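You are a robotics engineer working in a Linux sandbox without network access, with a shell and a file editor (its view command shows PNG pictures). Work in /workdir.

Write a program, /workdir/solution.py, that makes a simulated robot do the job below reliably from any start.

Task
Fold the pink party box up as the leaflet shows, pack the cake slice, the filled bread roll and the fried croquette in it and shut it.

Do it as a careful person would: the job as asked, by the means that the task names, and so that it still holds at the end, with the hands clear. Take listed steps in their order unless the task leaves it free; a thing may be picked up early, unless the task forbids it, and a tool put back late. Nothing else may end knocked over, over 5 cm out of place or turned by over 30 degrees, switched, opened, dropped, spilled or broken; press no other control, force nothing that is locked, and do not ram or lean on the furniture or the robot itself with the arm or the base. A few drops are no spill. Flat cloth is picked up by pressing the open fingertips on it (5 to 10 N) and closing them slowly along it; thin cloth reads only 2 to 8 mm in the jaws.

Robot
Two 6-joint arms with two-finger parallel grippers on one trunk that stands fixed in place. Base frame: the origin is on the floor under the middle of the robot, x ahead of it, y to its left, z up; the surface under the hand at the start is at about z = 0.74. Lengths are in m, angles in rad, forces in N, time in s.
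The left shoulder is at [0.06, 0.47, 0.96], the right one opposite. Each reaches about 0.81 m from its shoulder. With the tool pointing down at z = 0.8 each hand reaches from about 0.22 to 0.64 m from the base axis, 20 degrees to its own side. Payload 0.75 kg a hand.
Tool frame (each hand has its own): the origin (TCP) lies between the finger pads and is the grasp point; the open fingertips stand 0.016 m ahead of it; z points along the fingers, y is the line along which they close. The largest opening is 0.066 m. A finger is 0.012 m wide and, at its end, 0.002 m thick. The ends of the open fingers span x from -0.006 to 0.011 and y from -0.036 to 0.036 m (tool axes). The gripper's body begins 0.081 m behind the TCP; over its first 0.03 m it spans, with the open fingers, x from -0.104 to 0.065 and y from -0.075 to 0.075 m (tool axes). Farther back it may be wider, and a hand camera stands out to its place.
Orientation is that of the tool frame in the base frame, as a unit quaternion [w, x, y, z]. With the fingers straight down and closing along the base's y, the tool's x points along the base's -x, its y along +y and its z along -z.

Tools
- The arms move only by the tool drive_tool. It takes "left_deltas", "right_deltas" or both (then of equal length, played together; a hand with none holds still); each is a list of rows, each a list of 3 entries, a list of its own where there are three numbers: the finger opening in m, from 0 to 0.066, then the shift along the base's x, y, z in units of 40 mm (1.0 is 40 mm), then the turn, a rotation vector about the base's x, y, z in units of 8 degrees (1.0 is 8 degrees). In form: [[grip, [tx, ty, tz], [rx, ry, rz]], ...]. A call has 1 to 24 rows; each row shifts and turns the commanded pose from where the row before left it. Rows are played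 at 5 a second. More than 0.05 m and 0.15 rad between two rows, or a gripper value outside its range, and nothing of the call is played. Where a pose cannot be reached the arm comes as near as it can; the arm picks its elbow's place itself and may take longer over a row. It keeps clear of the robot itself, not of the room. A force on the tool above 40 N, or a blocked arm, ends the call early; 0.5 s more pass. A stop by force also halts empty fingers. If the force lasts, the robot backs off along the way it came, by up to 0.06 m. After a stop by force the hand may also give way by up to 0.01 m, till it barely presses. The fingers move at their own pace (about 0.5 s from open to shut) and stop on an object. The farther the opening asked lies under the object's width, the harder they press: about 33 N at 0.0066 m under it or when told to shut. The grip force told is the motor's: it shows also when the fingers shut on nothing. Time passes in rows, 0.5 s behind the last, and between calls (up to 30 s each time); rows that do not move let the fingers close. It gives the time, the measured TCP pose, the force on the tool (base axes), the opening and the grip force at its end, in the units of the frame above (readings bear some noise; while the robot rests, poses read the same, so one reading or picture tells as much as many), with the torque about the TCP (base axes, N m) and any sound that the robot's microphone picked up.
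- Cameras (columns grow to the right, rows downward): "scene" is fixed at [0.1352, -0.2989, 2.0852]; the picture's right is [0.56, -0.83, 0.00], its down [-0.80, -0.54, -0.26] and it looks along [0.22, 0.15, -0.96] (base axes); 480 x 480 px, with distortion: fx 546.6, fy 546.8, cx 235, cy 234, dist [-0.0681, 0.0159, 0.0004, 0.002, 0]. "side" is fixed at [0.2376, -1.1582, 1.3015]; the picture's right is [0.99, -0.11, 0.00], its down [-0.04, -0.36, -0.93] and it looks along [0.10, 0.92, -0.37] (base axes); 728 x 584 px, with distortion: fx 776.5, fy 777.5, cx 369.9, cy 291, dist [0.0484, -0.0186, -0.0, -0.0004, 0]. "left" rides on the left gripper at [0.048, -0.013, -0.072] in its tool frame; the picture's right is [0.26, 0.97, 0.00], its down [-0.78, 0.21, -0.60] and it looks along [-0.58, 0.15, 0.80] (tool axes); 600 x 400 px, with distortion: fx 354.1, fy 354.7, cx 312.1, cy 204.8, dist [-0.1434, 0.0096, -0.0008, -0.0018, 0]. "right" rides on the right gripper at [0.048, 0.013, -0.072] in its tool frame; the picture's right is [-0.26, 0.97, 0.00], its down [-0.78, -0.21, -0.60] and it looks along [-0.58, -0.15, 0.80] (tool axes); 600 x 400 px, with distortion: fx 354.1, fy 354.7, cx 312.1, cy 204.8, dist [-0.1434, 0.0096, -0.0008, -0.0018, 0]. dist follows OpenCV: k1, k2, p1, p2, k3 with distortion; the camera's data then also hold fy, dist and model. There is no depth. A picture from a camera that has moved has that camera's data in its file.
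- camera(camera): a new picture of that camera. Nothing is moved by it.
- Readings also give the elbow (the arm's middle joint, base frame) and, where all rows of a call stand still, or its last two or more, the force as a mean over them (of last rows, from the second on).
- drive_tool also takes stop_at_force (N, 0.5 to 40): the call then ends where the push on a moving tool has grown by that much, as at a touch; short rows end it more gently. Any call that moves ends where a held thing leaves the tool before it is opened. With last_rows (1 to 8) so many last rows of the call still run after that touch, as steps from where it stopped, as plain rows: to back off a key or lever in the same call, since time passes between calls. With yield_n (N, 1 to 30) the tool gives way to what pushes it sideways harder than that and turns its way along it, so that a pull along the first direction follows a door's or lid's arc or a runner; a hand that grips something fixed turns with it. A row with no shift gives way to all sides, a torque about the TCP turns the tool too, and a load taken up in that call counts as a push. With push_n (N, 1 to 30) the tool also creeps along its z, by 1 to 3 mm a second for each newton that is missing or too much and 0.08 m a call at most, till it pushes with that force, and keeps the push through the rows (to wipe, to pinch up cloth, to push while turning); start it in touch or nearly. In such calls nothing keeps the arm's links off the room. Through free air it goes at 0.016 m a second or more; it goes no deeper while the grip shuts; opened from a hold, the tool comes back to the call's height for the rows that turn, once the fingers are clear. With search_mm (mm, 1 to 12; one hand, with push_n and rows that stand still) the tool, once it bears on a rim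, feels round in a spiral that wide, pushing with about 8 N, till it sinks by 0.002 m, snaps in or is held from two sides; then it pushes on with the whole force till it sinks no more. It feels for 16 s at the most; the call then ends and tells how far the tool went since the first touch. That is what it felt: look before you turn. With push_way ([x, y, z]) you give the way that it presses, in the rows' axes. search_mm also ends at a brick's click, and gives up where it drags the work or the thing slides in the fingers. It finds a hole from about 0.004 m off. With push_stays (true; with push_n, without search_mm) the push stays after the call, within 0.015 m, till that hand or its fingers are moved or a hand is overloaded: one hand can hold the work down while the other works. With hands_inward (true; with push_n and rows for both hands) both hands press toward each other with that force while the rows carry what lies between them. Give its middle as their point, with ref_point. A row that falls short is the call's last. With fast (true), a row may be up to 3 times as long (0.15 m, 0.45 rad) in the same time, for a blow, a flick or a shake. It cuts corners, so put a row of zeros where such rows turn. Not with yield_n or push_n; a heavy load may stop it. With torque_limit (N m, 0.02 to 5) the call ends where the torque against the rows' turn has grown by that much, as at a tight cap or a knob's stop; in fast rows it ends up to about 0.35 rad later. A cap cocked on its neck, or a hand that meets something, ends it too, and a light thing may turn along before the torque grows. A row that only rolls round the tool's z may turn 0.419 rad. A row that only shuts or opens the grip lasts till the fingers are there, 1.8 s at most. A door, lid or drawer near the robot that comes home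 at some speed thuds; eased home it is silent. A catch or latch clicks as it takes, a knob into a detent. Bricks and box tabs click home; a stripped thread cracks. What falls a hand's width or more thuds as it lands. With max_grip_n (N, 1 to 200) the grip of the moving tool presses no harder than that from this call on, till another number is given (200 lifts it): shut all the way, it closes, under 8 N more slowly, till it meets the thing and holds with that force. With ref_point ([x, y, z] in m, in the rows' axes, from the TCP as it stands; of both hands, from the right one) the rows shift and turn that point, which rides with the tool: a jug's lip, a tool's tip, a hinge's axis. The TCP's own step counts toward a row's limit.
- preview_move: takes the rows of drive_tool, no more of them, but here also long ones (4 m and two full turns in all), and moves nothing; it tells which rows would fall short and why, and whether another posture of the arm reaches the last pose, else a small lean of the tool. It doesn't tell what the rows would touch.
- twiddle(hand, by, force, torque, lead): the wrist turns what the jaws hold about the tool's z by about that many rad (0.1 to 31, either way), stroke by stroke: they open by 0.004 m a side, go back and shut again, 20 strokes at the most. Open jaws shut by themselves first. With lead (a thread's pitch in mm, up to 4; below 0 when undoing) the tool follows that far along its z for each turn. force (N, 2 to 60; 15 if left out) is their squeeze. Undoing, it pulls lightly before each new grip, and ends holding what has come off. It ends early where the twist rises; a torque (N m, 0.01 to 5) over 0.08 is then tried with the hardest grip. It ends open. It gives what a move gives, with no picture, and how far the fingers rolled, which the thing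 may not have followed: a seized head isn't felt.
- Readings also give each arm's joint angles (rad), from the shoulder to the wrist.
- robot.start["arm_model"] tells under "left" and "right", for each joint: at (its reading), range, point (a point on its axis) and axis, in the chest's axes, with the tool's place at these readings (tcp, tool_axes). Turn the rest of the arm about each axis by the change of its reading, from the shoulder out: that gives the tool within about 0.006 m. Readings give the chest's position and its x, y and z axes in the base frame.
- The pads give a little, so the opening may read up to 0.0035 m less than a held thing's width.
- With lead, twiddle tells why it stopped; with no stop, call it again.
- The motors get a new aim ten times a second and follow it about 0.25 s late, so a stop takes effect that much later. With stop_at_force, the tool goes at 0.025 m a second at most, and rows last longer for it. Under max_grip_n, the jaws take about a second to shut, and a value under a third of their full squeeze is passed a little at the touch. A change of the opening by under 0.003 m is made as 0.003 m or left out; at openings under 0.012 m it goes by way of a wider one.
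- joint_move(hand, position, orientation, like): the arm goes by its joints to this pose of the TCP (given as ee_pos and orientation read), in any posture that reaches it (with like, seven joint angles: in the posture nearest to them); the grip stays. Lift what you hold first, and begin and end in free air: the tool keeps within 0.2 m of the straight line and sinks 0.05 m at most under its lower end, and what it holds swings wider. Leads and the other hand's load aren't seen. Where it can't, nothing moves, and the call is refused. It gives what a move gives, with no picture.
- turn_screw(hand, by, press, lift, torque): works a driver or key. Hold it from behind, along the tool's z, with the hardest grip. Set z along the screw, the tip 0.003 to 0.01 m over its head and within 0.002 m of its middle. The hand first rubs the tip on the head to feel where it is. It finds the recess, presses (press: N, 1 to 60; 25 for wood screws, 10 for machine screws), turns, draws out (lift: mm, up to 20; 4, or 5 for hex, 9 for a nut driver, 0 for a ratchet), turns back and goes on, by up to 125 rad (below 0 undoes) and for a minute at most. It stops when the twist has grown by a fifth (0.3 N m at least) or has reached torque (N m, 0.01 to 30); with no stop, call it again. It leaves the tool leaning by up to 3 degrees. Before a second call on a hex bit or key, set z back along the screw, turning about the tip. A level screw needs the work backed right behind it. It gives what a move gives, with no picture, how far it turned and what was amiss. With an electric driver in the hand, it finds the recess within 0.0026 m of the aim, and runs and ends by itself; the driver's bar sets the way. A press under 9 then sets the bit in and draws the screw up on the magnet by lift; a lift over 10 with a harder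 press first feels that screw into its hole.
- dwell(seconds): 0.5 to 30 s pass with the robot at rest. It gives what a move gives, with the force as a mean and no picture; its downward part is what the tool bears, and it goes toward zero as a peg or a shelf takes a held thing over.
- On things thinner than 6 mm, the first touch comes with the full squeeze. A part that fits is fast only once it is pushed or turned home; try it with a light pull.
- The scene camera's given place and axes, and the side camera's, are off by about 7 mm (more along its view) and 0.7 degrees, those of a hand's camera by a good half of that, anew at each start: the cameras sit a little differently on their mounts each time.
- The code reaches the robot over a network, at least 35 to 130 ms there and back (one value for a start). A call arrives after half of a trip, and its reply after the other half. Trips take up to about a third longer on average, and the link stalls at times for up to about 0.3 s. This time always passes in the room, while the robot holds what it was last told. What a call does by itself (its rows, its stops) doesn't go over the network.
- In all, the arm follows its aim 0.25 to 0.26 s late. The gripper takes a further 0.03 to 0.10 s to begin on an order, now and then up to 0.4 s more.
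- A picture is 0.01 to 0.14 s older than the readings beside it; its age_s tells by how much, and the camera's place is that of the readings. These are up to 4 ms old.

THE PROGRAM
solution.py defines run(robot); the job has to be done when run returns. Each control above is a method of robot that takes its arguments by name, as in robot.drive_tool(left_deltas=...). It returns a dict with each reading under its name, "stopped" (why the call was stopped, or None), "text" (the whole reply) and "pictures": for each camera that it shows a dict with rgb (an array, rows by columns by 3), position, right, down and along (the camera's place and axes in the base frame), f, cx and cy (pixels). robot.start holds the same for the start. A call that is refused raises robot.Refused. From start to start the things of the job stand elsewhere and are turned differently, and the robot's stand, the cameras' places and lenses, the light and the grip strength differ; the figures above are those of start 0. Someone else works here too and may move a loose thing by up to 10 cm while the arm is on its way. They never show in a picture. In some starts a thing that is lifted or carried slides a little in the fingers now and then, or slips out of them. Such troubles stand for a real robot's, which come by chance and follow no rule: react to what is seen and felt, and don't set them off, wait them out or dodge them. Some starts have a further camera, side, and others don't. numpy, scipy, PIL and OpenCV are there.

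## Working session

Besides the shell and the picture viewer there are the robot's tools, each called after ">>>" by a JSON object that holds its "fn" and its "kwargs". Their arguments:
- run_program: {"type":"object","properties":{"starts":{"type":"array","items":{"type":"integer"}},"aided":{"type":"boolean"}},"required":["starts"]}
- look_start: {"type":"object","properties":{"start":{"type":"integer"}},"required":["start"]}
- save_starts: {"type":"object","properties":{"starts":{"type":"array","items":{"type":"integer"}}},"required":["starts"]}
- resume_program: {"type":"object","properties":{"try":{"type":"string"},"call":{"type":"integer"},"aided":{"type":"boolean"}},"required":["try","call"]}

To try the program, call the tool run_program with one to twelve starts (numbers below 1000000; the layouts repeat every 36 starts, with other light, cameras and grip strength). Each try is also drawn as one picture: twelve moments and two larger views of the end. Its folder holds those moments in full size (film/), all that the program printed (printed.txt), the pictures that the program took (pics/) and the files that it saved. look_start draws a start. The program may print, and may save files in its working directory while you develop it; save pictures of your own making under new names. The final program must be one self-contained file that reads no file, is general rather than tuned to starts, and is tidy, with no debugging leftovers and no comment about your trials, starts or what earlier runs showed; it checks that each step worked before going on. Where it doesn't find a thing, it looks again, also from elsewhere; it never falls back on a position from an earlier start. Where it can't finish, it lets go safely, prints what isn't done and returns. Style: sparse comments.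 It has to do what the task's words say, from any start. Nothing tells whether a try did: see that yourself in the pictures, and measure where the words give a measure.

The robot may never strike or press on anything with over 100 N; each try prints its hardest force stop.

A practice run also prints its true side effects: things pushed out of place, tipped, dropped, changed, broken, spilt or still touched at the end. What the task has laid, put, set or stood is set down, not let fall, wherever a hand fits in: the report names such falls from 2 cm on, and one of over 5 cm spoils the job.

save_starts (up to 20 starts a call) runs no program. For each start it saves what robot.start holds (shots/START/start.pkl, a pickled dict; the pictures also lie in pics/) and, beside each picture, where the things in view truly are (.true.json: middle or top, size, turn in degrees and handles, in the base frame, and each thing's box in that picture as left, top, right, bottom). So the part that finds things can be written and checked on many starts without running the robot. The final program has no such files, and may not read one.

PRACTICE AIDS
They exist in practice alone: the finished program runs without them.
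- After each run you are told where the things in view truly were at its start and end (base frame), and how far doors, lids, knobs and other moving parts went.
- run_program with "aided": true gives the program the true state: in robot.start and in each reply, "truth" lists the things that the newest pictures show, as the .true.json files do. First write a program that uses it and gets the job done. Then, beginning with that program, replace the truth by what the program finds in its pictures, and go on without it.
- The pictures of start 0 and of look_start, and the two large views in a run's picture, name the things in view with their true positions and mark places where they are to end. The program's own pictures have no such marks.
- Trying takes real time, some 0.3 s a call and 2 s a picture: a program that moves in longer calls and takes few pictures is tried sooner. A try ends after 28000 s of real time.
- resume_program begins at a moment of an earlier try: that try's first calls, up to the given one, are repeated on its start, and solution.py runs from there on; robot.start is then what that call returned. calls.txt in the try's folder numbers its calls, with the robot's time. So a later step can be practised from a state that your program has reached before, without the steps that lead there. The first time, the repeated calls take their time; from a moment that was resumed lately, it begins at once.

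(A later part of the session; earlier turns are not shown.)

```bash
cd /workdir; ls; wc -l dev/*.py; cat dev/core.py
```

```text
an1.py
build.py
dev
dry.py
fmap.py
hand.py
ident.py
mont.py
pics
r1.py
rect.py
runs
shots
solution.py
start0
v
  222 dev/core.py
   50 dev/dbg.py
   22 dev/e1.py
   14 dev/e10.py
   12 dev/e11.py
   19 dev/e2.py
   22 dev/e3.py
   23 dev/e4.py
   20 dev/e5.py
   17 dev/e6.py
   13 dev/e7.py
    3 dev/e8.py
   17 dev/e9.py
   25 dev/kin.py
   40 dev/model.py
  196 dev/ops.py
  112 dev/plan.py
    4 dev/t.py
   70 dev/x0.py
  118 dev/x1.py
  131 dev/x2.py
 1150 total
import numpy as np, cv2
from scipy.spatial.transform import Rotation as Rot
D = np.pi / 180
X, Y, Z = np.eye(3)
TABLE = 740.0            # all lengths are in mm
FINGER = 16.0            # fingertips ahead of the TCP
OPEN = 66.0


def unit(v):
    v = np.asarray(v, float)
    return v / np.linalg.norm(v)


def rot(axis, deg):
    k = np.cross(np.eye(3), unit(axis))
    return np.eye(3) + np.sin(deg * D) * k + (1 - np.cos(deg * D)) * k @ k


def rotvec(R):
    return Rot.from_matrix(R).as_rotvec()


def turn(v):
    return Rot.from_rotvec(v).as_matrix()


def frame(z, y):
    z = unit(z)
    y = unit(y - z * (y @ z))
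    return np.column_stack([np.cross(y, z), y, z])


def sin(deg):
    return np.sin(deg * D)


def cos(deg):
    return np.cos(deg * D)


def wrap(deg):
    return (deg + 180) % 360 - 180


JOINTS = [0, 1, 3, 4, 5, 6]


class Kinematics:
    """Six joints to the point between the fingertips, and back."""

    def __init__(self, model, chest):
        self.at = np.array(model['at'])[JOINTS]
        self.range = np.array(model['range'])[JOINTS]
        self.points = (np.array(model['point'])[JOINTS] + chest) * 1000
        self.axes = np.array([unit(a) for a in np.array(model['axis'])[JOINTS]])
        u, _, v = np.linalg.svd(np.array(model['tool_axes']).T)
        self.R = u @ v
        self.tip = (np.array(model['tcp']) + chest) * 1000 + FINGER * self.R[:, 2]
        self.shoulder, elbow, wrist = self.points[[1, 2, 4]]
        self.upper, self.fore = np.linalg.norm(elbow - self.shoulder), np.linalg.norm(wrist - elbow)
        self.hand = self.R.T @ (self.tip - wrist)
        self.angles = self.arm_angles(wrist)

    def forward(self, q):
        R, t, A, P = np.eye(3), np.zeros(3), [], []
        for axis, point, Ri in zip(self.axes, self.points, turn(self.axes * (q - self.at)[:, None])):
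            A.append(R @ axis)
            P.append(R @ point + t)
            t, R = t + R @ (point - Ri @ point), R @ Ri
        p = R @ self.tip + t
        return p, R @ self.R, np.vstack([np.cross(A, p - np.array(P)).T, np.transpose(A)])

    def reach(self, p, R):
        return np.linalg.norm(p - R @ self.hand - self.shoulder)

    def arm_angles(self, wrist):
        d = wrist - self.shoulder
        a, b, c = self.upper, self.fore, min(np.linalg.norm(d), self.upper + self.fore - 1)
        rise = np.arctan2(d[2], np.hypot(d[0], d[1])) + np.arccos((a * a + c * c - b * b) / (2 * a * c))
        return np.array([np.arctan2(d[1], d[0]) * self.axes[0, 2], -rise, -np.arccos((a * a + b * b - c * c) / (2 * a * b))])

    def inverse(self, p, R, near=None):
        q = self.at.copy()
        q[:3] += self.arm_angles(p - R @ self.hand) - self.angles
        q[3:] = 0
        _, R0, J = self.forward(q)
        roll, pitch, last = J[3:, 3:].T
        B = frame(roll, pitch)
        a, b, c = Rot.from_matrix(B.T @ R @ R0.T @ B).as_euler('ZYZ')
        options = [np.array([a, b, c]), np.array([a + np.pi, -b, c + np.pi])]
        goal = np.zeros(3) if near is None else near[3:]
        options = [goal + (o * [1, 1, np.sign(roll @ last)] - goal + np.pi) % (2 * np.pi) - np.pi for o in options]
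        q[3:] = options[0] if near is None else min(options, key=lambda o: np.abs(o - goal).sum())
        for _ in range(2):
            p1, R1, J = self.forward(q)
            J[:3] /= 1000
            step = J.T @ np.linalg.solve(J @ J.T + 1e-5 * np.eye(6), np.r_[(p - p1) / 1000, rotvec(R @ R1.T)])
            q += np.clip(step, -0.02, 0.02)
        return q


class Arm:
    """Turns wanted fingertip poses and forces into rows, allowing for the joints' sag and friction."""
    FRICTION = np.array([[3, 2, 8.3, 2.5, 2, 5], [0.01, 0.021, 0, 0, 0, 0]]) * 1e-3      # at no reach, and per mm
    SAG = np.array([0, 63, 0, 0, 40, 0]) * 1e-6
    STIFFNESS = np.array([97, 230, 300, 50, 160, 20]) * 1e3

    def __init__(self, start, name):
        self.name = name
        self.kin = Kinematics(start['arm_model'][name], np.array(start['chest position']))
        self.side = np.sign(self.kin.shoulder[1])
        self.bias, self.slack = np.zeros(6), np.zeros(6)
        self.read(start)
        self.grip = min(OPEN, self.width)
        self.resync()

    def read(self, reply):
        w, x, y, z = reply[self.name + '_orientation']
        self.R = Rot.from_quat([x, y, z, w]).as_matrix()
        self.tip = np.array(reply[self.name + '_ee_pos']) * 1000 + FINGER * self.R[:, 2]
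        self.q = self.kin.inverse(self.tip, self.R, np.array(reply[self.name + '_joint angles'])[JOINTS])
        self.force = np.array(reply[self.name + '_wrist_force'])
        self.width = reply[self.name + '_grip_width'] * 1000

    def resync(self):
        self.aim_q, self.loaded_q, self.push = self.q.copy(), self.q.copy(), np.zeros(3)
        self.command = self.kin.forward(self.q + self.SAG * self.kin.forward(self.q)[2][2] - self.bias)[:2]

    def aim(self):
        return self.kin.forward(self.aim_q)[:2]

    def upright(self, p, R, rest, near):
        """The joints at the rest pose, with the hand stood up from this pose without a spin."""
        q, tilt = self.kin.inverse(p, R, near), np.cross(R[:, 2], -Z)
        for t in (0.25, 0.5, 0.75, 1):
            q = self.kin.inverse(p + (rest - p) * t, turn(tilt / np.sinc(np.arccos(-R[2, 2]) / np.pi) * t) @ R, q)
        return np.clip(q, self.kin.range[:, 0] + 0.3, self.kin.range[:, 1] - 0.3)

    def row(self, p, R, grip, push):
        q = np.clip(self.kin.inverse(p, R, self.aim_q), self.kin.range[:, 0] + 0.03, self.kin.range[:, 1] - 0.03)
        J = self.kin.forward(q)[2]
        loaded = q + push @ J[:3] / self.STIFFNESS
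        self.slack = np.clip(self.slack + (loaded - self.loaded_q) / 0.002, -1, 1)
        self.aim_q, self.loaded_q, self.grip, self.push = q, loaded, grip, push
        p1, R1, _ = self.kin.forward(loaded + self.SAG * J[2] - self.bias + [1, abs(J[2, 1])] @ self.FRICTION * self.slack)
        p0, R0 = self.command
        shift, spin = p1 - FINGER * R1[:, 2] - (p0 - FINGER * R0[:, 2]), rotvec(R1 @ R0.T)
        k = max(1, np.linalg.norm(shift) / 49.5, np.linalg.norm(spin) / 0.149)
        R1 = turn(spin / k) @ R0
        self.command = p0 + shift / k + FINGER * (R1 - R0)[:, 2], R1
        return [float(np.clip(grip, 0, OPEN)) / 1000, list(shift / k / 40), list(spin / k / (8 * D))]


def at(p=None, R=None, grip=None, push=(0, 0, 0), step=None):
    """A waypoint; what is None stays as it was. step is the longest shift of a row on the way there."""
    return p, R, grip, np.array(push, float), step


class Motion:
    def __init__(self, robot, start):
        self.robot = robot
        self.left, self.right = Arm(start, 'left'), Arm(start, 'right')

    def go(self, ways, step=30, hold=0, free=False, **options):
        """Play waypoints, {arm: [...]}, in step. After a free move the rest error trims later moves."""
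        count = max(map(len, ways.values()))
        now = {a: (*a.aim(), a.grip, a.push) for a in ways}
        rows = {a: [] for a in ways}
        for i in range(count):
            goal, n = {}, 1
            for a, way in ways.items():
                p, R, grip, push = now[a]
                if i < len(way):
                    new = [old if v is None else v for v, old in zip(way[i], (*now[a], step))]
                    n = max(n, np.linalg.norm(new[0] - p) / new[4], np.linalg.norm(rotvec(new[1] @ R.T)) / (7.5 * D),
                            np.linalg.norm(new[3] - push) / 5)
                goal[a] = tuple(new[:4]) if i < len(way) else now[a]
            n = int(np.ceil(n - 1e-3))
            for a in ways:
                (p, R, grip, push), (p1, R1, grip1, push1) = now[a], goal[a]
                spin = rotvec(R1 @ R.T)
                rows[a] += [a.row(p + (p1 - p) * t, turn(spin * t) @ R, grip + (grip1 - grip) * t, push + (push1 - push) * t)
                            for t in np.arange(1, n + 1) / n]
            now = goal
        for a in ways:
            rows[a] += [[rows[a][-1][0], [0, 0, 0], [0, 0, 0]]] * hold
        for part in np.array_split(np.arange(len(rows[a])), -(-len(rows[a]) // 24)):
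            reply = self.drive(**{a.name + '_deltas': rows[a][part[0]:part[-1] + 1] for a in ways}, **options)
            upset = reply['stopped'] or ('out of reach' if 'out of reach' in reply['text'] else None)
            if upset:
                break
        for a in (self.left, self.right):
            a.read(reply)
        for a in ways:
            a.error = a.tip - now[a][0]
            if upset:
                a.resync()
            elif free:
                a.bias += 0.8 * (a.q - a.aim_q)
                a.aim_q, a.loaded_q = a.q.copy(), a.q.copy()
        return upset

    def drive(self, **arguments):
        return self.robot.drive_tool(**arguments)

    def travel(self, goals, height):
        """Free move, {arm: (p, R, grip) or None}: up to that height, by way of the arm's upright rest pose, and down to p."""
        ways, spins = {}, {}
        for a, goal in goals.items():
            rest = np.array([370, 225 * a.side, TABLE + max(height, 120)])
            p0, R0 = a.aim()
            spins[a] = [a.upright(p0, R0, rest, a.aim_q)] * 2
            ways[a] = [at(np.r_[p0[:2], max(p0[2], TABLE + height)], step=25), at(rest, a.kin.forward(spins[a][0])[1])], []
            if goal:
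                p, R, grip = goal
                spins[a][1] = a.upright(p, R, rest, None)
                ways[a][1].extend([at(np.r_[p[:2], max(p[2], TABLE + height)], R, grip), at(p, step=25)])
        n = 1 + int(max(abs(q1 - q0).max() for q0, q1 in spins.values()) / 1.5)
        for a, (q0, q1) in spins.items():
            ways[a] = ways[a][0] + [at(R=a.kin.forward(q)[1]) for q in np.linspace(q0, q1, n + 1)[1:]] + ways[a][1]
        return self.go(ways, step=40, free=True)
```

```bash
cd /workdir; cat dev/model.py dev/dbg.py dev/plan.py
```

```text
def mirrored(half):
    return half + [(-x, y) for x, y in half[::-1]]


def blank_panels():
    """name: (parent, a point of the crease, the way away from it, outline), in the flat blank's axes."""
    panels = {
        'base': (None, None, None, mirrored([(81.5, -66.6), (81.5, 66.7)])),
        'front': ('base', (0, -66.6), (0, -1), mirrored([(80.5, -124.5), (80.5, -66.6)])),
        'top': ('front', (0, -124.5), (0, -1), mirrored([(79.5, -131.5), (79.5, -124.5)])),
        'inner': ('top', (0, -131.5), (0, -1), mirrored([(28, -188), (29, -190.5), (63, -190.5), (64, -188), (78, -188), (79, -131.5)])),
        'back': ('base', (0, 66.7), (0, 1), mirrored([(80.5, 66.7), (80.5, 124.6)])),
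        'lid': ('back', (0, 124.6), (0, 1), mirrored([(77.2, 124.6), (77.2, 247.1)])),
        'flap': ('lid', (0, 247.1), (0, 1), mirrored([(72, 247.1), (59, 296.7)]))}
    for s in (-1, 1):
        def side(points, e=1):
            return [(s * x, e * y) for x, y in points]
        panels['side', s] = ('base', (s * 81.5, 0), (s, 0), side([(81.5, -63.2), (139.7, -63.2), (139.7, 63.2), (81.5, 63.2)]))
        panels['wing', s] = ('lid', (s * 77.2, 0), (s, 0),
                             side([(77.2, 128), (96, 138), (111, 151), (122, 166), (127, 183), (127, 219), (77.2, 240)]))
        for e in (-1, 1):
            panels['ear', s, e] = (('side', s), (0, e * 63.2), (0, e),
                                   side([(83.5, 63.2), (139.7, 63.2), (139.7, 104), (129, 122.2), (83.5, 122.2)], e))
    return panels


PANELS = blank_panels()


def panel_frames(angles):
    """Each panel's turn and shift from the flat blank, at these fold angles."""
    frames = {}
    for name, (parent, point, out, _) in PANELS.items():
        if parent is None:
            frames[name] = np.eye(3), np.zeros(3)
            continue
        R0, t0 = frames[parent]
        R, c = rot((out[1], -out[0], 0), angles.get(name, 0)), np.r_[point, 1.5]
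        frames[name] = R0 @ R, t0 + R0 @ (c - R @ c)
    return frames
import pickle, base64, copy
np.set_printoptions(precision=1,suppress=True,linewidth=160)
class Dev(Motion):
    def __init__(s,robot):
        st=pickle.loads(base64.b64decode(STATE)) if STATE else None
        start=dict(robot.start)
        if st: start.update(st['fixed'])
        s.fixed={k:start[k] for k in('arm_model','chest position')}
        super().__init__(robot,start); s.T={}; s.n=0; s.log={}; s.mem={}; s.strict=True; s.angles={}; s.last=start
        if st:
            s.angles=st.get('angles',{}); s.n=st['n']; s.T=st['T']; s.mem=st['mem']
            for a in(s.left,s.right): a.__dict__.update(st[a.name])
        s.note(robot.start)
    def note(s,r):
        s.cur={t['name'].replace('pink party box ','').replace('pink party ',''):t for t in r.get('truth',[])}
        s.T.update(s.cur)
    def keep(s):
        s.log[s.n]=copy.deepcopy(dict(angles=s.angles,n=s.n,T=s.T,mem=s.mem,fixed=s.fixed,**{a.name:{k:v for k,v in a.__dict__.items() if k!='kin'} for a in(s.left,s.right)}))
    def pic(s,c):
        r=s.robot.camera(camera=c); s.n+=1; s.note(r); s.keep(); return r['pictures'][c]
    def drive(s,**kw):
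        r=s.robot.drive_tool(**kw); s.n+=1; s.note(r); s.last=r
        extra=[l for l in r['text'].split('\n') if l and not l.startswith(('time','left_','right_','chest','left joints','right joints'))]
        if extra: print(f'#{s.n} !!',*extra)
        return r
    def ang(s):
        ab=lambda n:''.join(w[0] for w in n.split()) if n!='lid' else 'lid'
        if 'box' not in s.T: return ''
        b=s.T['box']
        return ' '.join(f"{ab(n)}={t['now']:.0f}" for n,t in sorted(s.cur.items()) if 'now' in t and abs(t['now'])>0.6)+f" box={b['centre'][0]*1000:.0f},{b['centre'][1]*1000:.0f},{b['yaw']:.0f}"+(f" t{b['tilt']}" if b['tilt'] else '')
    def go(s,ways,tag=None,**kw):
        r=super().go(ways,**kw)
        for a in(s.left,s.right): a.moment=np.array(s.last[a.name+'_moment'])
        s.keep()
        if r and s.strict: print('stopped in',tag); s.pic('side'); raise SystemExit
        if tag is not None:
            print(f"#{s.n} {tag}",*[f"{a.name[0]}: e={np.round(a.error).astype(int)} F={np.round(a.force).astype(int)} g={a.width:.0f}" for a in ways],'|',s.ang())
        return r
    def say(s,tag): print(f"#{s.n} {tag} |",s.ang())
    def box(s):
        t=s.T['box']; return Pose(t['centre'][0]*1000,t['centre'][1]*1000,t['yaw'])
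class Pose:
    def __init__(s,x,y,yaw):
        s.c=np.array([x,y,TABLE]); s.yaw=yaw; s.R=rot(Z,yaw); s.x,s.y=s.R[:,0],s.R[:,1]
    def __call__(s,x,y,z=0): return s.c+s.R@np.array([x,y,z],float)
def run(robot):
    m=Dev(robot)
    try: job(m)
    except SystemExit: pass
    finally: pickle.dump(m.log,open('state.pkl','wb'))
PLATFORM = 184.0, 833.0      # front edge and top of the robot's own base plate


def lean(toward, deg):
    return rot(np.cross(Z, toward), deg)


def down(bulk):
    """Fingers down, with the hand's bulky side (tool -x) facing that way."""
    return frame(-Z, np.cross(Z, bulk))


def heading(deg):
    return np.array([cos(deg), sin(deg), 0])


def home(arm, p):
    d = arm.kin.shoulder - p
    return np.arctan2(d[1], d[0]) / D


def pad(R, side, grip=OPEN):
    """From the tip of the finger on that side to the point between the tips."""
    return -np.sign(side @ R[:, 1]) * R[:, 1] * grip / 2


def hand_blocks(grip):
    """The hand as blocks (x, y and z ranges) about the point between the tips: body first, then fingers."""
    blocks = [(-22, 22, -75, 75, -113, -88), (22, 65, -18, 18, -110, -80), (-104, -55, -22, 22, -145, -108),
              (-55, 30, -30, 30, -150, -113), (-28, 28, -28, 28, -240, -150)]
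    for w, y0, y1, z0, z1 in ((12, 1, 11, -25, -12), (17, 3, 17, -38, -25), (22, 4, 24, -52, -38), (26, 5, 31, -88, -52)):
        blocks += [(-w, w, grip / 2 + y0, grip / 2 + y1, z0, z1), (-w, w, -grip / 2 - y1, -grip / 2 - y0, z0, z1)]
    blocks = np.array(blocks, float).reshape(-1, 3, 2)
    return blocks.mean(2), np.diff(blocks)[..., 0] / 2


GRID = np.array([(x, y, z) for x in (-1, 0, 1) for y in (-1, -0.5, 0, 0.5, 1) for z in (-1, 0, 1)])


class Hand:
    def __init__(self, p, R, grip):
        self.p, self.R = p, R
        self.centres, self.halves = hand_blocks(grip)
        self.points = (self.centres[:, None] + self.halves[:, None] * GRID).reshape(-1, 3) @ R.T + p
        self.body = self.points[:5 * len(GRID)]

    def gap(self, points, blocks=slice(None)):
        local = (points - self.p) @ self.R
        local = local[np.linalg.norm(local + 100 * Z, axis=1) < 200]
        d = np.abs(local[:, None] - self.centres[blocks]) - self.halves[blocks]
        return np.min(np.linalg.norm(np.maximum(d, 0), axis=2) + np.minimum(d.max(2), 0), initial=99)


class Option:
    """One way for an arm to do a step, with the smallest margin (mm) that it leaves."""
    REACH = 592

    def __init__(self, arm, poses, cost=0.0, **data):
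        self.arm, self.poses, self.cost = arm, poses, cost
        self.__dict__.update(data)
        self.p, self.R = poses[0][:2]

    def rate(self, obstacles, worked, leaflet):
        self.why = 'reach'
        self.margin = min(self.REACH - self.arm.kin.reach(p, R) for p, R, _ in self.poses)
        self.hands, q = [], None
        for p, R, grip in self.poses:
            if self.margin < -15:
                break
            q = self.arm.kin.inverse(p, R, q)
            hand = Hand(p, R, grip)
            self.hands.append(hand)
            m = dict(limit=np.min([q - self.arm.kin.range[:, 0], self.arm.kin.range[:, 1] - q]) / D * 1.5,
                     wrist=q[4] / D - 10, table=hand.body[:, 2].min() - TABLE - 5,
                     platform=np.maximum(hand.points[:, 0] - PLATFORM[0], hand.points[:, 2] - PLATFORM[1]).min(),
                     leaflet=leaflet(hand.points), things=hand.gap(obstacles) + 4, worked=hand.gap(worked, slice(5)))
            k = min(m, key=m.get)
            if m[k] < self.margin:
                self.margin, self.why = m[k], k
        return self


def worth(margin):
    return min(margin, 20) - max(10 - margin, 0)


def choose(workers, holders):
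    """The best pair of rated options that keeps the hands apart."""
    best, pair = -1e9, None
    workers, holders = (sorted((o for o in group if o.margin > -15), key=lambda o: o.cost - worth(o.margin)) for group in (workers, holders))
    for w in workers:
        for h in holders:
            score = worth(w.margin) + worth(h.margin) - w.cost - h.cost
            if score + 20 <= best:
                break
            if w.arm is h.arm or getattr(w, 'line', 0) != getattr(h, 'line', 0):
                continue
            apart = min(min(a.gap(b.points), b.gap(a.points)) for a in w.hands for b in h.hands)
            if score + worth(apart) > best:
                best, pair, w.apart = score + worth(apart), (w, h), apart
    return pair


def panel_points(box, angles, names):
    clouds = [np.zeros((0, 3))]
    for name, (R, t) in panel_frames(angles).items():
        if name in names:
            outline = np.array(PANELS[name][3])
            edge = np.vstack([np.linspace(a, b, int(np.linalg.norm(b - a) / 8) + 2) for a, b in zip(outline, np.roll(outline, 1, 0))])
            points = np.vstack([edge, (edge[::2] + outline.mean(0)) / 2])
            clouds.append((np.c_[points, np.full(len(points), 1.5)] @ R.T + t) @ box.R.T + box.c)
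    return np.vstack(clouds)
```

```bash
cd /workdir; cat dev/ops.py dev/e8.py build.py
```

```text
def leaflet(points):
    return (LEAF - points[:, 0] + 0.5 * (points[:, 2] - TABLE)).min()
LEAF=600


def plan(m, box, workers, holders, worked, states=({},), tag=''):
    """states: fold angles that the worked panels pass through."""
    raised = [n for n, (R, t) in panel_frames(m.angles).items() if R[2, 2] < 0.99 and n not in worked]
    things = panel_points(box, m.angles, raised)
    now = panel_points(box, m.angles, worked)
    swept = np.vstack([panel_points(box, {**m.angles, **s}, worked) for s in states])
    w, h = choose([o.rate(things, now, leaflet) for o in workers], [o.rate(np.vstack([things, swept]), now, leaflet) for o in holders])
    if hasattr(m,'mapping'): raise StopIteration((w,h))
    print('plan', tag, *[f'{o.arm.name} {o.note} m={o.margin:.0f}({o.why})' for o in (w, h)], f'apart={w.apart:.0f}')
    return w, h


def holds(m, spots):
    """Ways to press on one of these spots with shut fingers."""
    return [Option(a, [(p, lean(heading(home(a, p) + way), deg) @ down(heading(home(a, p) + bulk)), 0)], cost + deg / 10, line=line, note=(line, way, deg, bulk))
            for a in (m.left, m.right) for line, p, cost in spots
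            for way, deg in [(0, 10)] + [(way, deg) for way in (-60, -30, 0, 30, 60) for deg in (22, 34)] for bulk in (50, 95, 140, 180, 220, 265, 310)]


def press(m, spots, force):
    m.go({a: [at(p + Z * 5, step=6), at(p - Z * 1, push=-Z * 3, step=3)] for a, p in spots.items()})
    m.go({a: [at(a.tip, push=-Z * force)] for a in spots}, tag='press')


def drag(m, box, goal):
    spots = {m.left: (0, 100, 3), m.right: (0, -100, 3)}
    steps = np.linspace(0, 1, 5)
    path = [Pose(*(box.c + (goal.c - box.c) * t)[:2], box.yaw + wrap(goal.yaw - box.yaw) * t) for t in steps]
    pts = {a: [b(*s) for b in path] for a, s in spots.items()}
    R = {a: lean(heading(home(a, pts[a][2])), 20) @ down(X) for a in spots}
    m.travel({a: (pts[a][0] + Z * 15, R[a], 0) for a in spots}, 70)
    press(m, {a: pts[a][0] for a in spots}, 7)
    m.go({a: [at(np.r_[p[:2], a.tip[2]], push=-Z * 7 + unit(p - q + 1e-6) * 5, step=10) for q, p in zip(pts[a], pts[a][1:])] + [at(push=-Z * 7)] for a in spots}, tag='drag')
    m.go({a: [at(), at(pts[a][-1] + Z * 20, step=10)] for a in spots}, free=True, tag='up')


def arc(hinge, out, deg, r, t=0):
    """The point r from the crease and t outside the middle of a panel folded by deg."""
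    return hinge + (out * cos(deg) + Z * sin(deg)) * r + (out * sin(deg) - Z * cos(deg)) * t


def pushers(m, hinges, out, keys):
    """Ways to push with the pad of the outer finger through keys(hinge)."""
    along = np.cross(Z, out)
    options = []
    for arm in (m.left, m.right):
        for line, hinge, cost in hinges:
            for tilt in (-30, -20, -10, 10, 20, 30):
                for tip_in in (12, 17):
                    for bulk in (-1, 1):
                        R = rot(Z, 12 * np.sign(tilt)) @ lean(along, tilt) @ lean(out, tip_in) @ down(along * bulk)
                        assert R[:, 0] @ out * R[2, 0] > 0
                        options.append(Option(arm, [(p + pad(R, out, g), R, g) for p, g in keys(hinge)], cost + abs(tilt) / 10 + (17 - tip_in) / 3,
                                              hinge=hinge, line=line, REACH=555, note=(line, tilt, tip_in, bulk)))
    return options


def lift_edge(m, arm, hinge, out, length, top=42, force=11):
    """Lift a panel off the table by the friction on its edge, so that it stays ajar. Gives the felt crease."""
    edge = arc(hinge, out, 0, length, 1.5)
    m.go({arm: [at(edge + out * 10 + Z * 3, step=5), at(edge + out * 10, push=-Z * 2.5, step=3),
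                at(edge, push=-Z * 2.5 - out * 3, step=4), at(push=-Z * 2.5 - out * force)]}, tag='edge')
    miss = arm.tip - edge
    felt = out * np.clip(miss @ out + 2, -8, 8) + Z * np.clip(miss[2], -4, 4)
    m.go({arm: [at(push=-Z * k - out * force) for k in (1.2, 0)] +
               [at(arc(hinge, out, a, length, 1.5), push=-out * force) for a in (2, 6, *np.linspace(14, top, 4))]}, tag='lift')
    hinge = hinge + felt
    m.go({arm: [at(arc(hinge, out, top * 0.6, length + 6, 1.5)), at(arc(hinge, out, 0, length + 8, -4), step=8)]}, tag='drop')
    return hinge


def fold_flat(m, arm, hinge, out, length, R, top):
    """Lift a panel, get beneath it and fold it over."""
    hinge = lift_edge(m, arm, hinge + pad(R, out) + Z * 6 * abs(R[2, 0]), out, length)
    way = [at(arc(hinge, out, 0, length + 6, 1.5) + Z * 2, step=4), at(arc(hinge, out, 0, length - 1, 1.5) + Z * 2, push=-out * 3, step=4)]
    way += [at(arc(hinge, out, a, length, 1.5) + R[:, 2] * 12, push=-out * 5) for a in range(18, 72, 9)]
    def over(a, push):
        grip = np.interp(a, (80, 150), (OPEN, 16))
        return at(arc(hinge, out, a, length - 14, 1.5) + pad(R, out, grip - OPEN), grip=grip, push=arc(0, out, a, 0, -push))
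    m.go({arm: way + [over(a, 4) for a in range(80, 141, 10)]}, tag='140')
    for a, f in ((150, 5), (160, 7), (170, 10), (175, 15)):
        m.go({arm: [over(a, f)]}, tag=f'{a}'); m.pic('side')
    m.go({arm: [over(a, 0) for a in range(160, 79, -15)] + [at(arc(hinge, out, 72, length - 5, 3)), at(arc(hinge, out, 76, length + 20, 3))]}, tag='back')


def fold_side(m, s):
    box = m.box(); out = box.x * s
    lines = (-45, 0, 45)
    w, h = plan(m, box, pushers(m, [(y, box(s * 81.5, y, 1.5), abs(y) / 20) for y in lines], out, lambda c: [(arc(c, out, 0, 68), OPEN), (arc(c, out, 165, 44), 16)]),
                holds(m, [(y, box(-s * 50, y + d, 3), abs(d) / 5) for y in lines for d in (-20, 0, 20) if abs(y + d) < 50]), [('side', s), ('ear', s, 1), ('ear', s, -1)], [{('side', s): 135}], 'side')
    m.travel({h.arm: (h.p + Z * 15, h.R, 0), w.arm: (w.p + Z * 15, w.R, OPEN)}, 85)
    press(m, {h.arm: h.p}, 20)
    fold_flat(m, w.arm, w.hinge, out, 58.2, w.R, 138)
    m.angles['side', s] = 78


def ear_way(box, s, e, R, peak, r=45, grip=40):
    """Waypoints that roll the outer fingertip round an ear's crease, low down so that the side stays upright."""
    u, v = box.x * s, box.y * e
    hinge = box(s * 85, e * 63.2, 15)
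    corners = [R @ (k, np.sign(R[:, 1] @ u) * t, 0) for k in (-6, 6) for t in (0, 2)]
    way, p = [], None
    angles = np.linspace(peak, 0, 11)
    for a, b in zip(angles, np.r_[angles[1:], -10]):
        n = u * cos((a + b) / 2) + v * sin((a + b) / 2)
        c = min(corners, key=lambda c: c @ n) * [1, 1, 0]
        if p is None:
            p = hinge + (v * cos(a) - u * sin(a)) * r + n * 1.5 - c
        way.append(at(p + pad(R, u, grip), R, grip, push=-n * a / 35))
        p = hinge + rot(Z, (b - a) * s * e) @ (p + c - hinge) - c
    return [at(way[-1][0] + u * 25, R, grip)] + way[::-1]


def fold_ear(m, s, e, peak=153):
    box = m.box(); u, v = box.x * s, box.y * e
    options = []
    for arm in (m.left, m.right):
        for tilt in (24, 30):
            for bulk in (-1, 1):
                R = lean(v, tilt) @ down(v * bulk)
                way = ear_way(box, s, e, R, peak)
                options.append(Option(arm, [way[i][:3] for i in (0, 7, -1)], abs(tilt - 28) / 10, way=way, note=(tilt, bulk)))
    w, h = plan(m, box, options, holds(m, [(0, box(-s * x, -e * y, 3), y / 10) for x in (0, 25, 50) for y in (-20, 0, 20, 40)]),
                [('side', s), ('ear', s, e)], [{('ear', s, e): a} for a in (45, 90, 135)], 'ear')
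    m.travel({h.arm: (h.p + Z * 15, h.R, 0), w.arm: w.poses[0]}, 90)
    press(m, {h.arm: h.p}, 20)
    m.pic('side'); m.go({w.arm: w.way}, hold=5, tag='top')
    m.go({w.arm: [at(p, R, g) for p, R, g, *_ in w.way[-2:-7:-1]] + [at(w.way[-6][0] + Z * 70)]}, tag='back')
    m.angles['ear', s, e] = 85


def settle(m, goal):
    for _ in range(3):
        box = m.box()
        if np.linalg.norm(box.c - goal.c) < 8 and abs(wrap(box.yaw - goal.yaw)) < 3:
            break
        drag(m, box, goal); m.pic('side')


def on_roll(box, x, angles, r):
    """The point on the inner wall's outer face, r from its crease."""
    R, t = panel_frames(dict(zip(('front', 'top', 'inner'), angles)))['inner']
    return box(*(R @ (x, -131.5 - r, 0) + t))


def raise_front(m):
    box = m.box(); out = -box.y
    states = [dict(front=70, top=25, inner=25)]
    w, h = plan(m, box, pushers(m, [(0, box(0, -128, 1.5), 0)], out, lambda c: [(arc(c, out, 0, 70), OPEN), (on_roll(box, 0, (70, 25, 25), 45), OPEN)]),
                holds(m, [(0, box(x, y, 3), abs(x) / 10 + y / 10) for x in (-30, 0, 30) for y in (0, 20, 40)]), ['front', 'top', 'inner'], states, 'front')
    m.travel({h.arm: (h.p + Z * 15, h.R, 0), w.arm: (w.p + Z * 15, w.R, OPEN)}, 90)
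    press(m, {h.arm: h.p}, 20); m.pic('side')
    arm, R = w.arm, w.R
    hinge = lift_edge(m, arm, w.hinge + pad(R, out) + Z * 6 * abs(R[2, 0]), out, 60, top=52)
    shift = hinge - w.hinge
    way = [at(arc(hinge, out, 0, 66, 1.5) + Z * 2, step=4), at(arc(hinge, out, 0, 58, 1.5) + Z * 2, push=-out * 2, step=4)]
    way += [at(on_roll(box, 0, a, 56.5) + shift + R[:, 2] * 12, push=-out * 2) for a in
            ((3, 10, 10), (8, 15, 15), (15, 19, 19), (25, 22, 22), (37, 24, 24))]
    way += [at(on_roll(box, 0, a, 44) + shift, push=-out * 2) for a in ((50, 25, 25), (62, 26, 26), (72, 27, 27), (82, 28, 28))]
    m.go({arm: way}, hold=2, tag='top')
    m.go({arm: [at(on_roll(box, 0, a, 44) + shift) for a in ((62, 22, 22), (45, 16, 16))] + [at(on_roll(box, 0, (30, 10, 10), 70) + shift + Z * 20)]}, tag='back')


def roll_way(box, R):
    out = -box.y
    way = []
    for a in ((30, 8, 8), (40, 14, 14), (52, 19, 19), (64, 23, 23), (76, 27, 27), (86, 32, 32), (90, 39, 39), (90, 46, 46), (90, 54, 54), (90, 62, 62), (90, 70, 70), (90, 78, 78), (90, 84, 84)):
        p = on_roll(box, 0, a, 56.5) - Z * 21 + out * 11 if sum(a) < 112 else on_roll(box, 0, a, 35) + out * 2 * (sum(a) < 180) + Z * 6 * abs(R[2, 0])
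        grip = min(OPEN, (box(0, -68, 0) - p) @ out + np.interp(sum(a), (180, 245), (30, 0)) if sum(a) > 170 else OPEN)
        way.append(at(p - pad(R, out, grip), R, grip, push=arc(0, out, min(sum(a), 190), 0, -np.interp(sum(a), (60, 180, 230), (1, 5, 3)))))
    return [at(way[0][0] + out * 20, R, OPEN)] + way


def roll_front(m):
    box = m.box()
    options = []
    for arm in (m.left, m.right):
        for tilt in (-20, -10, 0, 10, 20):
            for bulk in (-1, 1):
                R = lean(box.x, tilt) @ down(box.x * bulk)
                way = roll_way(box, R)
                options.append(Option(arm, [way[i][:3] for i in (0, 8, -1)], abs(tilt) / 10, way=way, note=(tilt, bulk), REACH=570))
    w, h = plan(m, box, options, holds(m, [(0, box(x, y, 3), abs(x) / 10 + y / 10) for x in (-30, 0, 30) for y in (20, 35, 50)]),
                ['front', 'top', 'inner', ('ear', 1, -1), ('ear', -1, -1)], [dict(front=90, top=45, inner=45)], 'roll')
    m.travel({h.arm: (h.p + Z * 15, h.R, 0), w.arm: w.poses[0]}, 125)
    press(m, {h.arm: h.p}, 20); m.pic('side')
    for a, b in ((0, 6), (6, 9), (9, 12), (12, 14)):
        m.go({w.arm: w.way[a:b]}, tag=f'roll{b}'); m.pic('side'); m.say('')
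    for f in (8, 15):
        m.go({w.arm: [at(box(0, -63, 26), grip=0)]}, hold=6, max_grip_n=f, tag='squeeze'); m.pic('side'); m.say('')
    m.go({w.arm: [at(grip=30)]}, hold=3, max_grip_n=200, tag='open'); m.pic('side'); m.say('')
def job(m):
    m.pic('side')
    fold_side(m,1); m.pic('side'); m.say('end')
import sys,glob,pickle,base64
# build.py lib exp [run call]
st=None
if len(sys.argv)>3:
    d=sorted(glob.glob(f'runs/{sys.argv[3]}*'))[0]
    f=glob.glob(d+'/**/state.pkl',recursive=True)[0]
    st=base64.b64encode(pickle.dumps(pickle.load(open(f,'rb'))[int(sys.argv[4])])).decode()
src=f'STATE={st!r}\n'+''.join(open(f'dev/{n}.py').read() for n in sys.argv[1].split(',')+[sys.argv[2]])
compile(src,'solution.py','exec'); open('solution.py','w').write(src)
```

View /workdir/start0/pics/000_side.png

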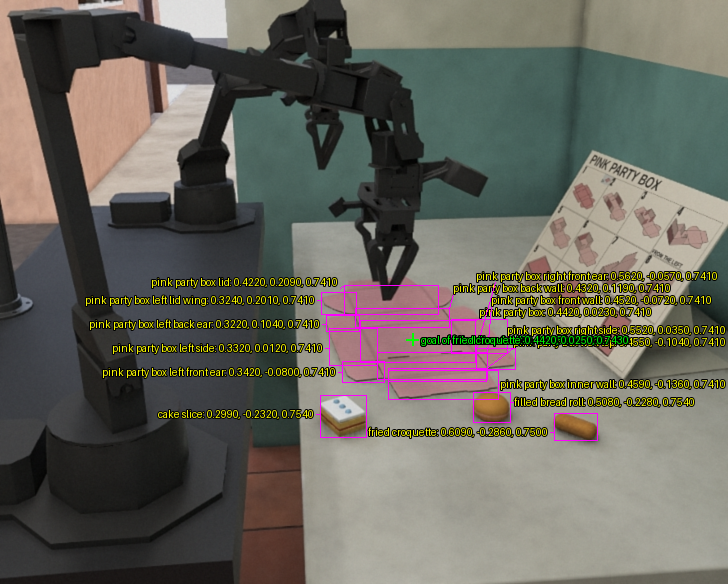

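View /workdir/start0/pics/000_scene.png

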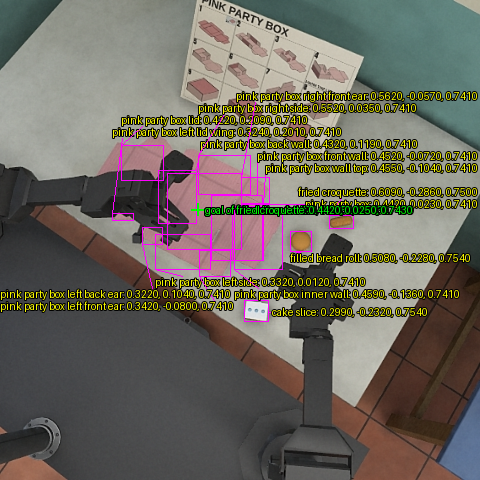

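```bash
cd /workdir; cat shots/0/pics/*scene*.true.json | head -c 5000; echo; ls v; ls runs | tail -12; cat mont.py rect.py; cat runs/035_start0/printed.txt
```

```text
{"time_s": 0.0, "things": [{"name": "pink party box", "centre": [0.442, 0.023, 0.741], "size": [0.163, 0.133, 0.003], "yaw": 6.0, "tilt": 0, "foot_top_z": [0.74, 0.743], "box": [167, 173, 241, 249]}, {"name": "cake slice", "centre": [0.299, -0.232, 0.754], "size": [0.054, 0.042, 0.028], "yaw": -64.0, "tilt": 0, "foot_top_z": [0.74, 0.768], "box": [244, 300, 268, 321]}, {"name": "pink party box inside", "top": [0.442, 0.025, 0.743], "size": [0.136, 0.096], "yaw": 6.0}, {"name": "filled bread roll", "centre": [0.508, -0.228, 0.754], "size": [0.051, 0.051, 0.028], "yaw": -114.0, "tilt": 0, "foot_top_z": [0.74, 0.768], "box": [290, 231, 311, 251]}, {"name": "fried croquette", "centre": [0.609, -0.286, 0.75], "size": [0.058, 0.024, 0.021], "yaw": 136.0, "tilt": 0, "foot_top_z": [0.74, 0.761], "box": [329, 215, 353, 228]}, {"name": "pink party box left side", "centre": [0.332, 0.012, 0.741], "moves": "turns", "axis": [-0.11, 0.99, 0.0], "pivot": [0.361, 0.015, 0.741], "now": -0.0, "shut_open": [90.0, 0.0], "box": [155, 234, 210, 269]}, {"name": "pink party box inner wall", "centre": [0.459, -0.136, 0.741], "handles": [[0.461, -0.156, 0.741]], "moves": "turns", "axis": [-0.99, -0.11, 0.0], "pivot": [0.456, -0.107, 0.741], "now": -0.0, "shut_open": [90.0, 0.0], "box": [234, 207, 282, 269]}, {"name": "pink party box left front ear", "centre": [0.342, -0.08, 0.741], "handles": [[0.355, -0.102, 0.741]], "moves": "turns", "axis": [-0.99, -0.11, 0.0], "pivot": [0.338, -0.051, 0.741], "now": -0.0, "shut_open": [90.0, 0.0], "box": [199, 250, 230, 276]}, {"name": "pink party box left back ear", "centre": [0.322, 0.104,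 0.741], "handles": [[0.331, 0.128, 0.741]], "moves": "turns", "axis": [0.99, 0.11, 0.0], "pivot": [0.325, 0.075, 0.741], "now": 0.0, "shut_open": [90.0, 0.0], "box": [142, 227, 162, 244]}, {"name": "pink party box wall top", "centre": [0.455, -0.104, 0.741], "moves": "turns", "axis": [-0.99, -0.11, 0.0], "pivot": [0.455, -0.1, 0.741], "now": -0.0, "shut_open": [90.0, 0.0], "box": [232, 206, 263, 260]}, {"name": "pink party box front wall", "centre": [0.452, -0.072, 0.741], "moves": "turns", "axis": [-0.99, -0.11, 0.0], "pivot": [0.449, -0.043, 0.741], "now": -0.0, "shut_open": [90.0, 0.0], "box": [211, 195, 262, 260]}, {"name": "pink party box back wall", "centre": [0.432, 0.119, 0.741], "moves": "turns", "axis": [0.99, 0.11, 0.0], "pivot": [0.435, 0.09, 0.741], "now": -0.0, "shut_open": [90.0, 0.0], "box": [158, 170, 196, 223]}, {"name": "pink party box left lid wing", "centre": [0.324, 0.201, 0.741], "handles": [[0.302, 0.214, 0.741]], "moves": "turns", "axis": [-0.11, 0.99, 0.0], "pivot": [0.346, 0.201, 0.741], "now": 0.0, "shut_open": [90.0, 0.0], "box": [112, 213, 133, 220]}, {"name": "pink party box lid", "centre": [0.422, 0.209, 0.741], "moves": "turns", "axis": [0.99, 0.11, 0.0], "pivot": [0.429, 0.147, 0.741], "now": -0.0, "shut_open": [90.0, 0.0], "box": [121, 145, 163, 180]}, {"name": "pink party box right side", "centre": [0.552, 0.035, 0.741], "moves": "turns", "axis": [0.11, -0.99, 0.0], "pivot": [0.523, 0.032, 0.741], "now": -0.0, "shut_open": [90.0, 0.0], "box": [198, 155, 250, 194]}, {"name": "pink party box right front ear", "centre": [0.562, -0.057, 0.741], "handles": [[0.56, -0.08, 0.741]], "moves": "turns", "axis": [-0.99, -0.11, 0.0], "pivot": [0.559, -0.028, 0.741], "now": -0.0, "shut_open": [90.0, 0.0], "box": [241, 177, 269, 203]}]}
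a.png
b.png
c.png
f1.txt
f2.txt
m0.png
m1.png
m2.png
025_start0
026_start0
027_start0
028_start0
029_start0
030_start0
031_start0
032_start0
033_start0
034_start0
035_start0
036_start0
import sys,glob,cv2,numpy as np,os
# usage: mont.py run cols scale name[:x0,y0,x1,y1] ...
run=sorted(glob.glob('runs/*'))[-1] if sys.argv[1]=='last' else glob.glob(f'runs/{sys.argv[1]}_*')[0]
if os.path.exists("v/a.png"): os.remove("v/a.png")
cols=int(sys.argv[2]); W=int(sys.argv[3]); ims=[]
for a in sys.argv[4:]:
    n,_,c=a.partition(':')
    for f in sorted(glob.glob(f'{run}/pics/{n}.png') or glob.glob(f'{run}/{n}.png')):
        im=cv2.imread(f)
        if c: x0,y0,x1,y1=map(int,c.split(',')); im=im[y0:y1,x0:x1]
        im=cv2.resize(im,(W,int(W*im.shape[0]/im.shape[1])),interpolation=cv2.INTER_CUBIC if W>im.shape[1] else cv2.INTER_AREA)
        cv2.putText(im,os.path.basename(f)[:-4],(4,16),0,0.55,(0,255,255),2); ims.append(im)
rows=[]
for i in range(0,len(ims),cols):
    r=ims[i:i+cols]; H=max(x.shape[0] for x in r)
    r=[np.pad(x,((0,H-x.shape[0]),(0,0),(0,0))) for x in r]+[np.zeros((H,W,3),np.uint8)]*(cols-len(r))
    rows.append(np.hstack(r))
cv2.imwrite('v/a.png',np.vstack(rows))
import json,sys,numpy as np,cv2
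def load(p):
    c=json.load(open(p+'.json')); c['rgb']=cv2.imread(p+'.png'); return c
def proj(c,P):
    R=np.array([c['right'],c['down'],c['along']]); q=(P-np.array(c['position']))@R.T
    x=q[...,0]/q[...,2]; y=q[...,1]/q[...,2]; k1,k2,p1,p2,k3=c['dist']; r=x*x+y*y
    s=1+k1*r+k2*r*r
    return np.stack([c['f']*(x*s+2*p1*x*y+p2*(r+2*x*x))+c['cx'], c['fy']*(y*s+p1*(r+2*y*y)+2*p2*x*y)+c['cy']],-1)
def unproj(c,uv,z):
    K=np.array([[c['f'],0,c['cx']],[0,c['fy'],c['cy']],[0,0,1]])
    n=cv2.undistortPoints(np.array(uv,float).reshape(-1,1,2),K,np.array(c['dist'],float)).reshape(-1,2)
    d=np.c_[n,np.ones(len(n))]@np.array([c['right'],c['down'],c['along']]); p=np.array(c['position'])
    return p+d*((z-p[2])/d[:,2])[:,None]
plan roll right (-10, -1) m=15(worked) left (0, -30, 34, 50) m=5(things) apart=20
#112 press l: e=[ 0  0 -1] F=[-5  5 27] g=0 | fw=40 iw=10 lbe=85 lfe=91 ls=68 rbe=83 rfe=85 rs=67 wt=11 box=385,61,3
#114 roll6 r: e=[-2  0 -3] F=[ -5 -10   2] g=65 | fw=85 iw=16 lbe=85 lfe=91 ls=68 rbe=83 rfe=87 rs=67 wt=17 box=385,60,3
#115  | fw=85 iw=16 lbe=85 lfe=91 ls=68 rbe=83 rfe=88 rs=67 wt=17 box=385,60,3
#116 roll9 r: e=[-1  0  5] F=[ -9 -15  12] g=64 | fw=102 iw=27 lbe=85 lfe=132 ls=70 rbe=83 rfe=133 rs=68 wt=36 box=385,60,3
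#117  | fw=102 iw=27 lbe=85 lfe=132 ls=70 rbe=83 rfe=133 rs=68 wt=36 box=385,60,3
#118 roll12 r: e=[-1 12  9] F=[0 4 7] g=39 | fw=105 iw=24 lbe=85 lfe=165 ls=67 rbe=83 rfe=165 rs=66 wt=82 box=385,60,3
#119  | fw=105 iw=24 lbe=85 lfe=165 ls=67 rbe=83 rfe=165 rs=66 wt=82 box=385,60,3
#120 roll14 r: e=[-1 10 15] F=[2 9 7] g=18 | fw=102 iw=18 lbe=85 lfe=172 ls=65 rbe=83 rfe=172 rs=65 wt=118 box=385,60,3
#121  | fw=102 iw=18 lbe=85 lfe=172 ls=65 rbe=83 rfe=172 rs=65 wt=118 box=385,60,3
#122 squeeze r: e=[-1 12 17] F=[2 9 6] g=17 | fw=100 iw=16 lbe=85 lfe=171 ls=65 rbe=83 rfe=171 rs=65 wt=123 box=385,60,3
#123  | fw=100 iw=16 lbe=85 lfe=171 ls=65 rbe=83 rfe=171 rs=65 wt=123 box=385,60,3
#124 squeeze r: e=[-1  9 17] F=[0 5 7] g=15 | fw=97 iw=12 lbe=85 lfe=170 ls=65 rbe=83 rfe=170 rs=65 wt=130 box=385,60,3
#125  | fw=97 iw=12 lbe=85 lfe=170 ls=65 rbe=83 rfe=170 rs=65 wt=130 box=385,60,3
#126 open r: e=[ 2  6 16] F=[-2  0  4] g=30 | fw=84 iw=15 lbe=85 lfe=163 ls=65 rbe=83 rfe=163 rs=65 wt=115 box=385,60,3
#127  | fw=84 iw=15 lbe=85 lfe=163 ls=65 rbe=83 rfe=163 rs=65 wt=115 box=385,60,3
#128 end | fw=84 iw=15 lbe=85 lfe=163 ls=65 rbe=83 rfe=163 rs=65 wt=115 box=385,60,3
```

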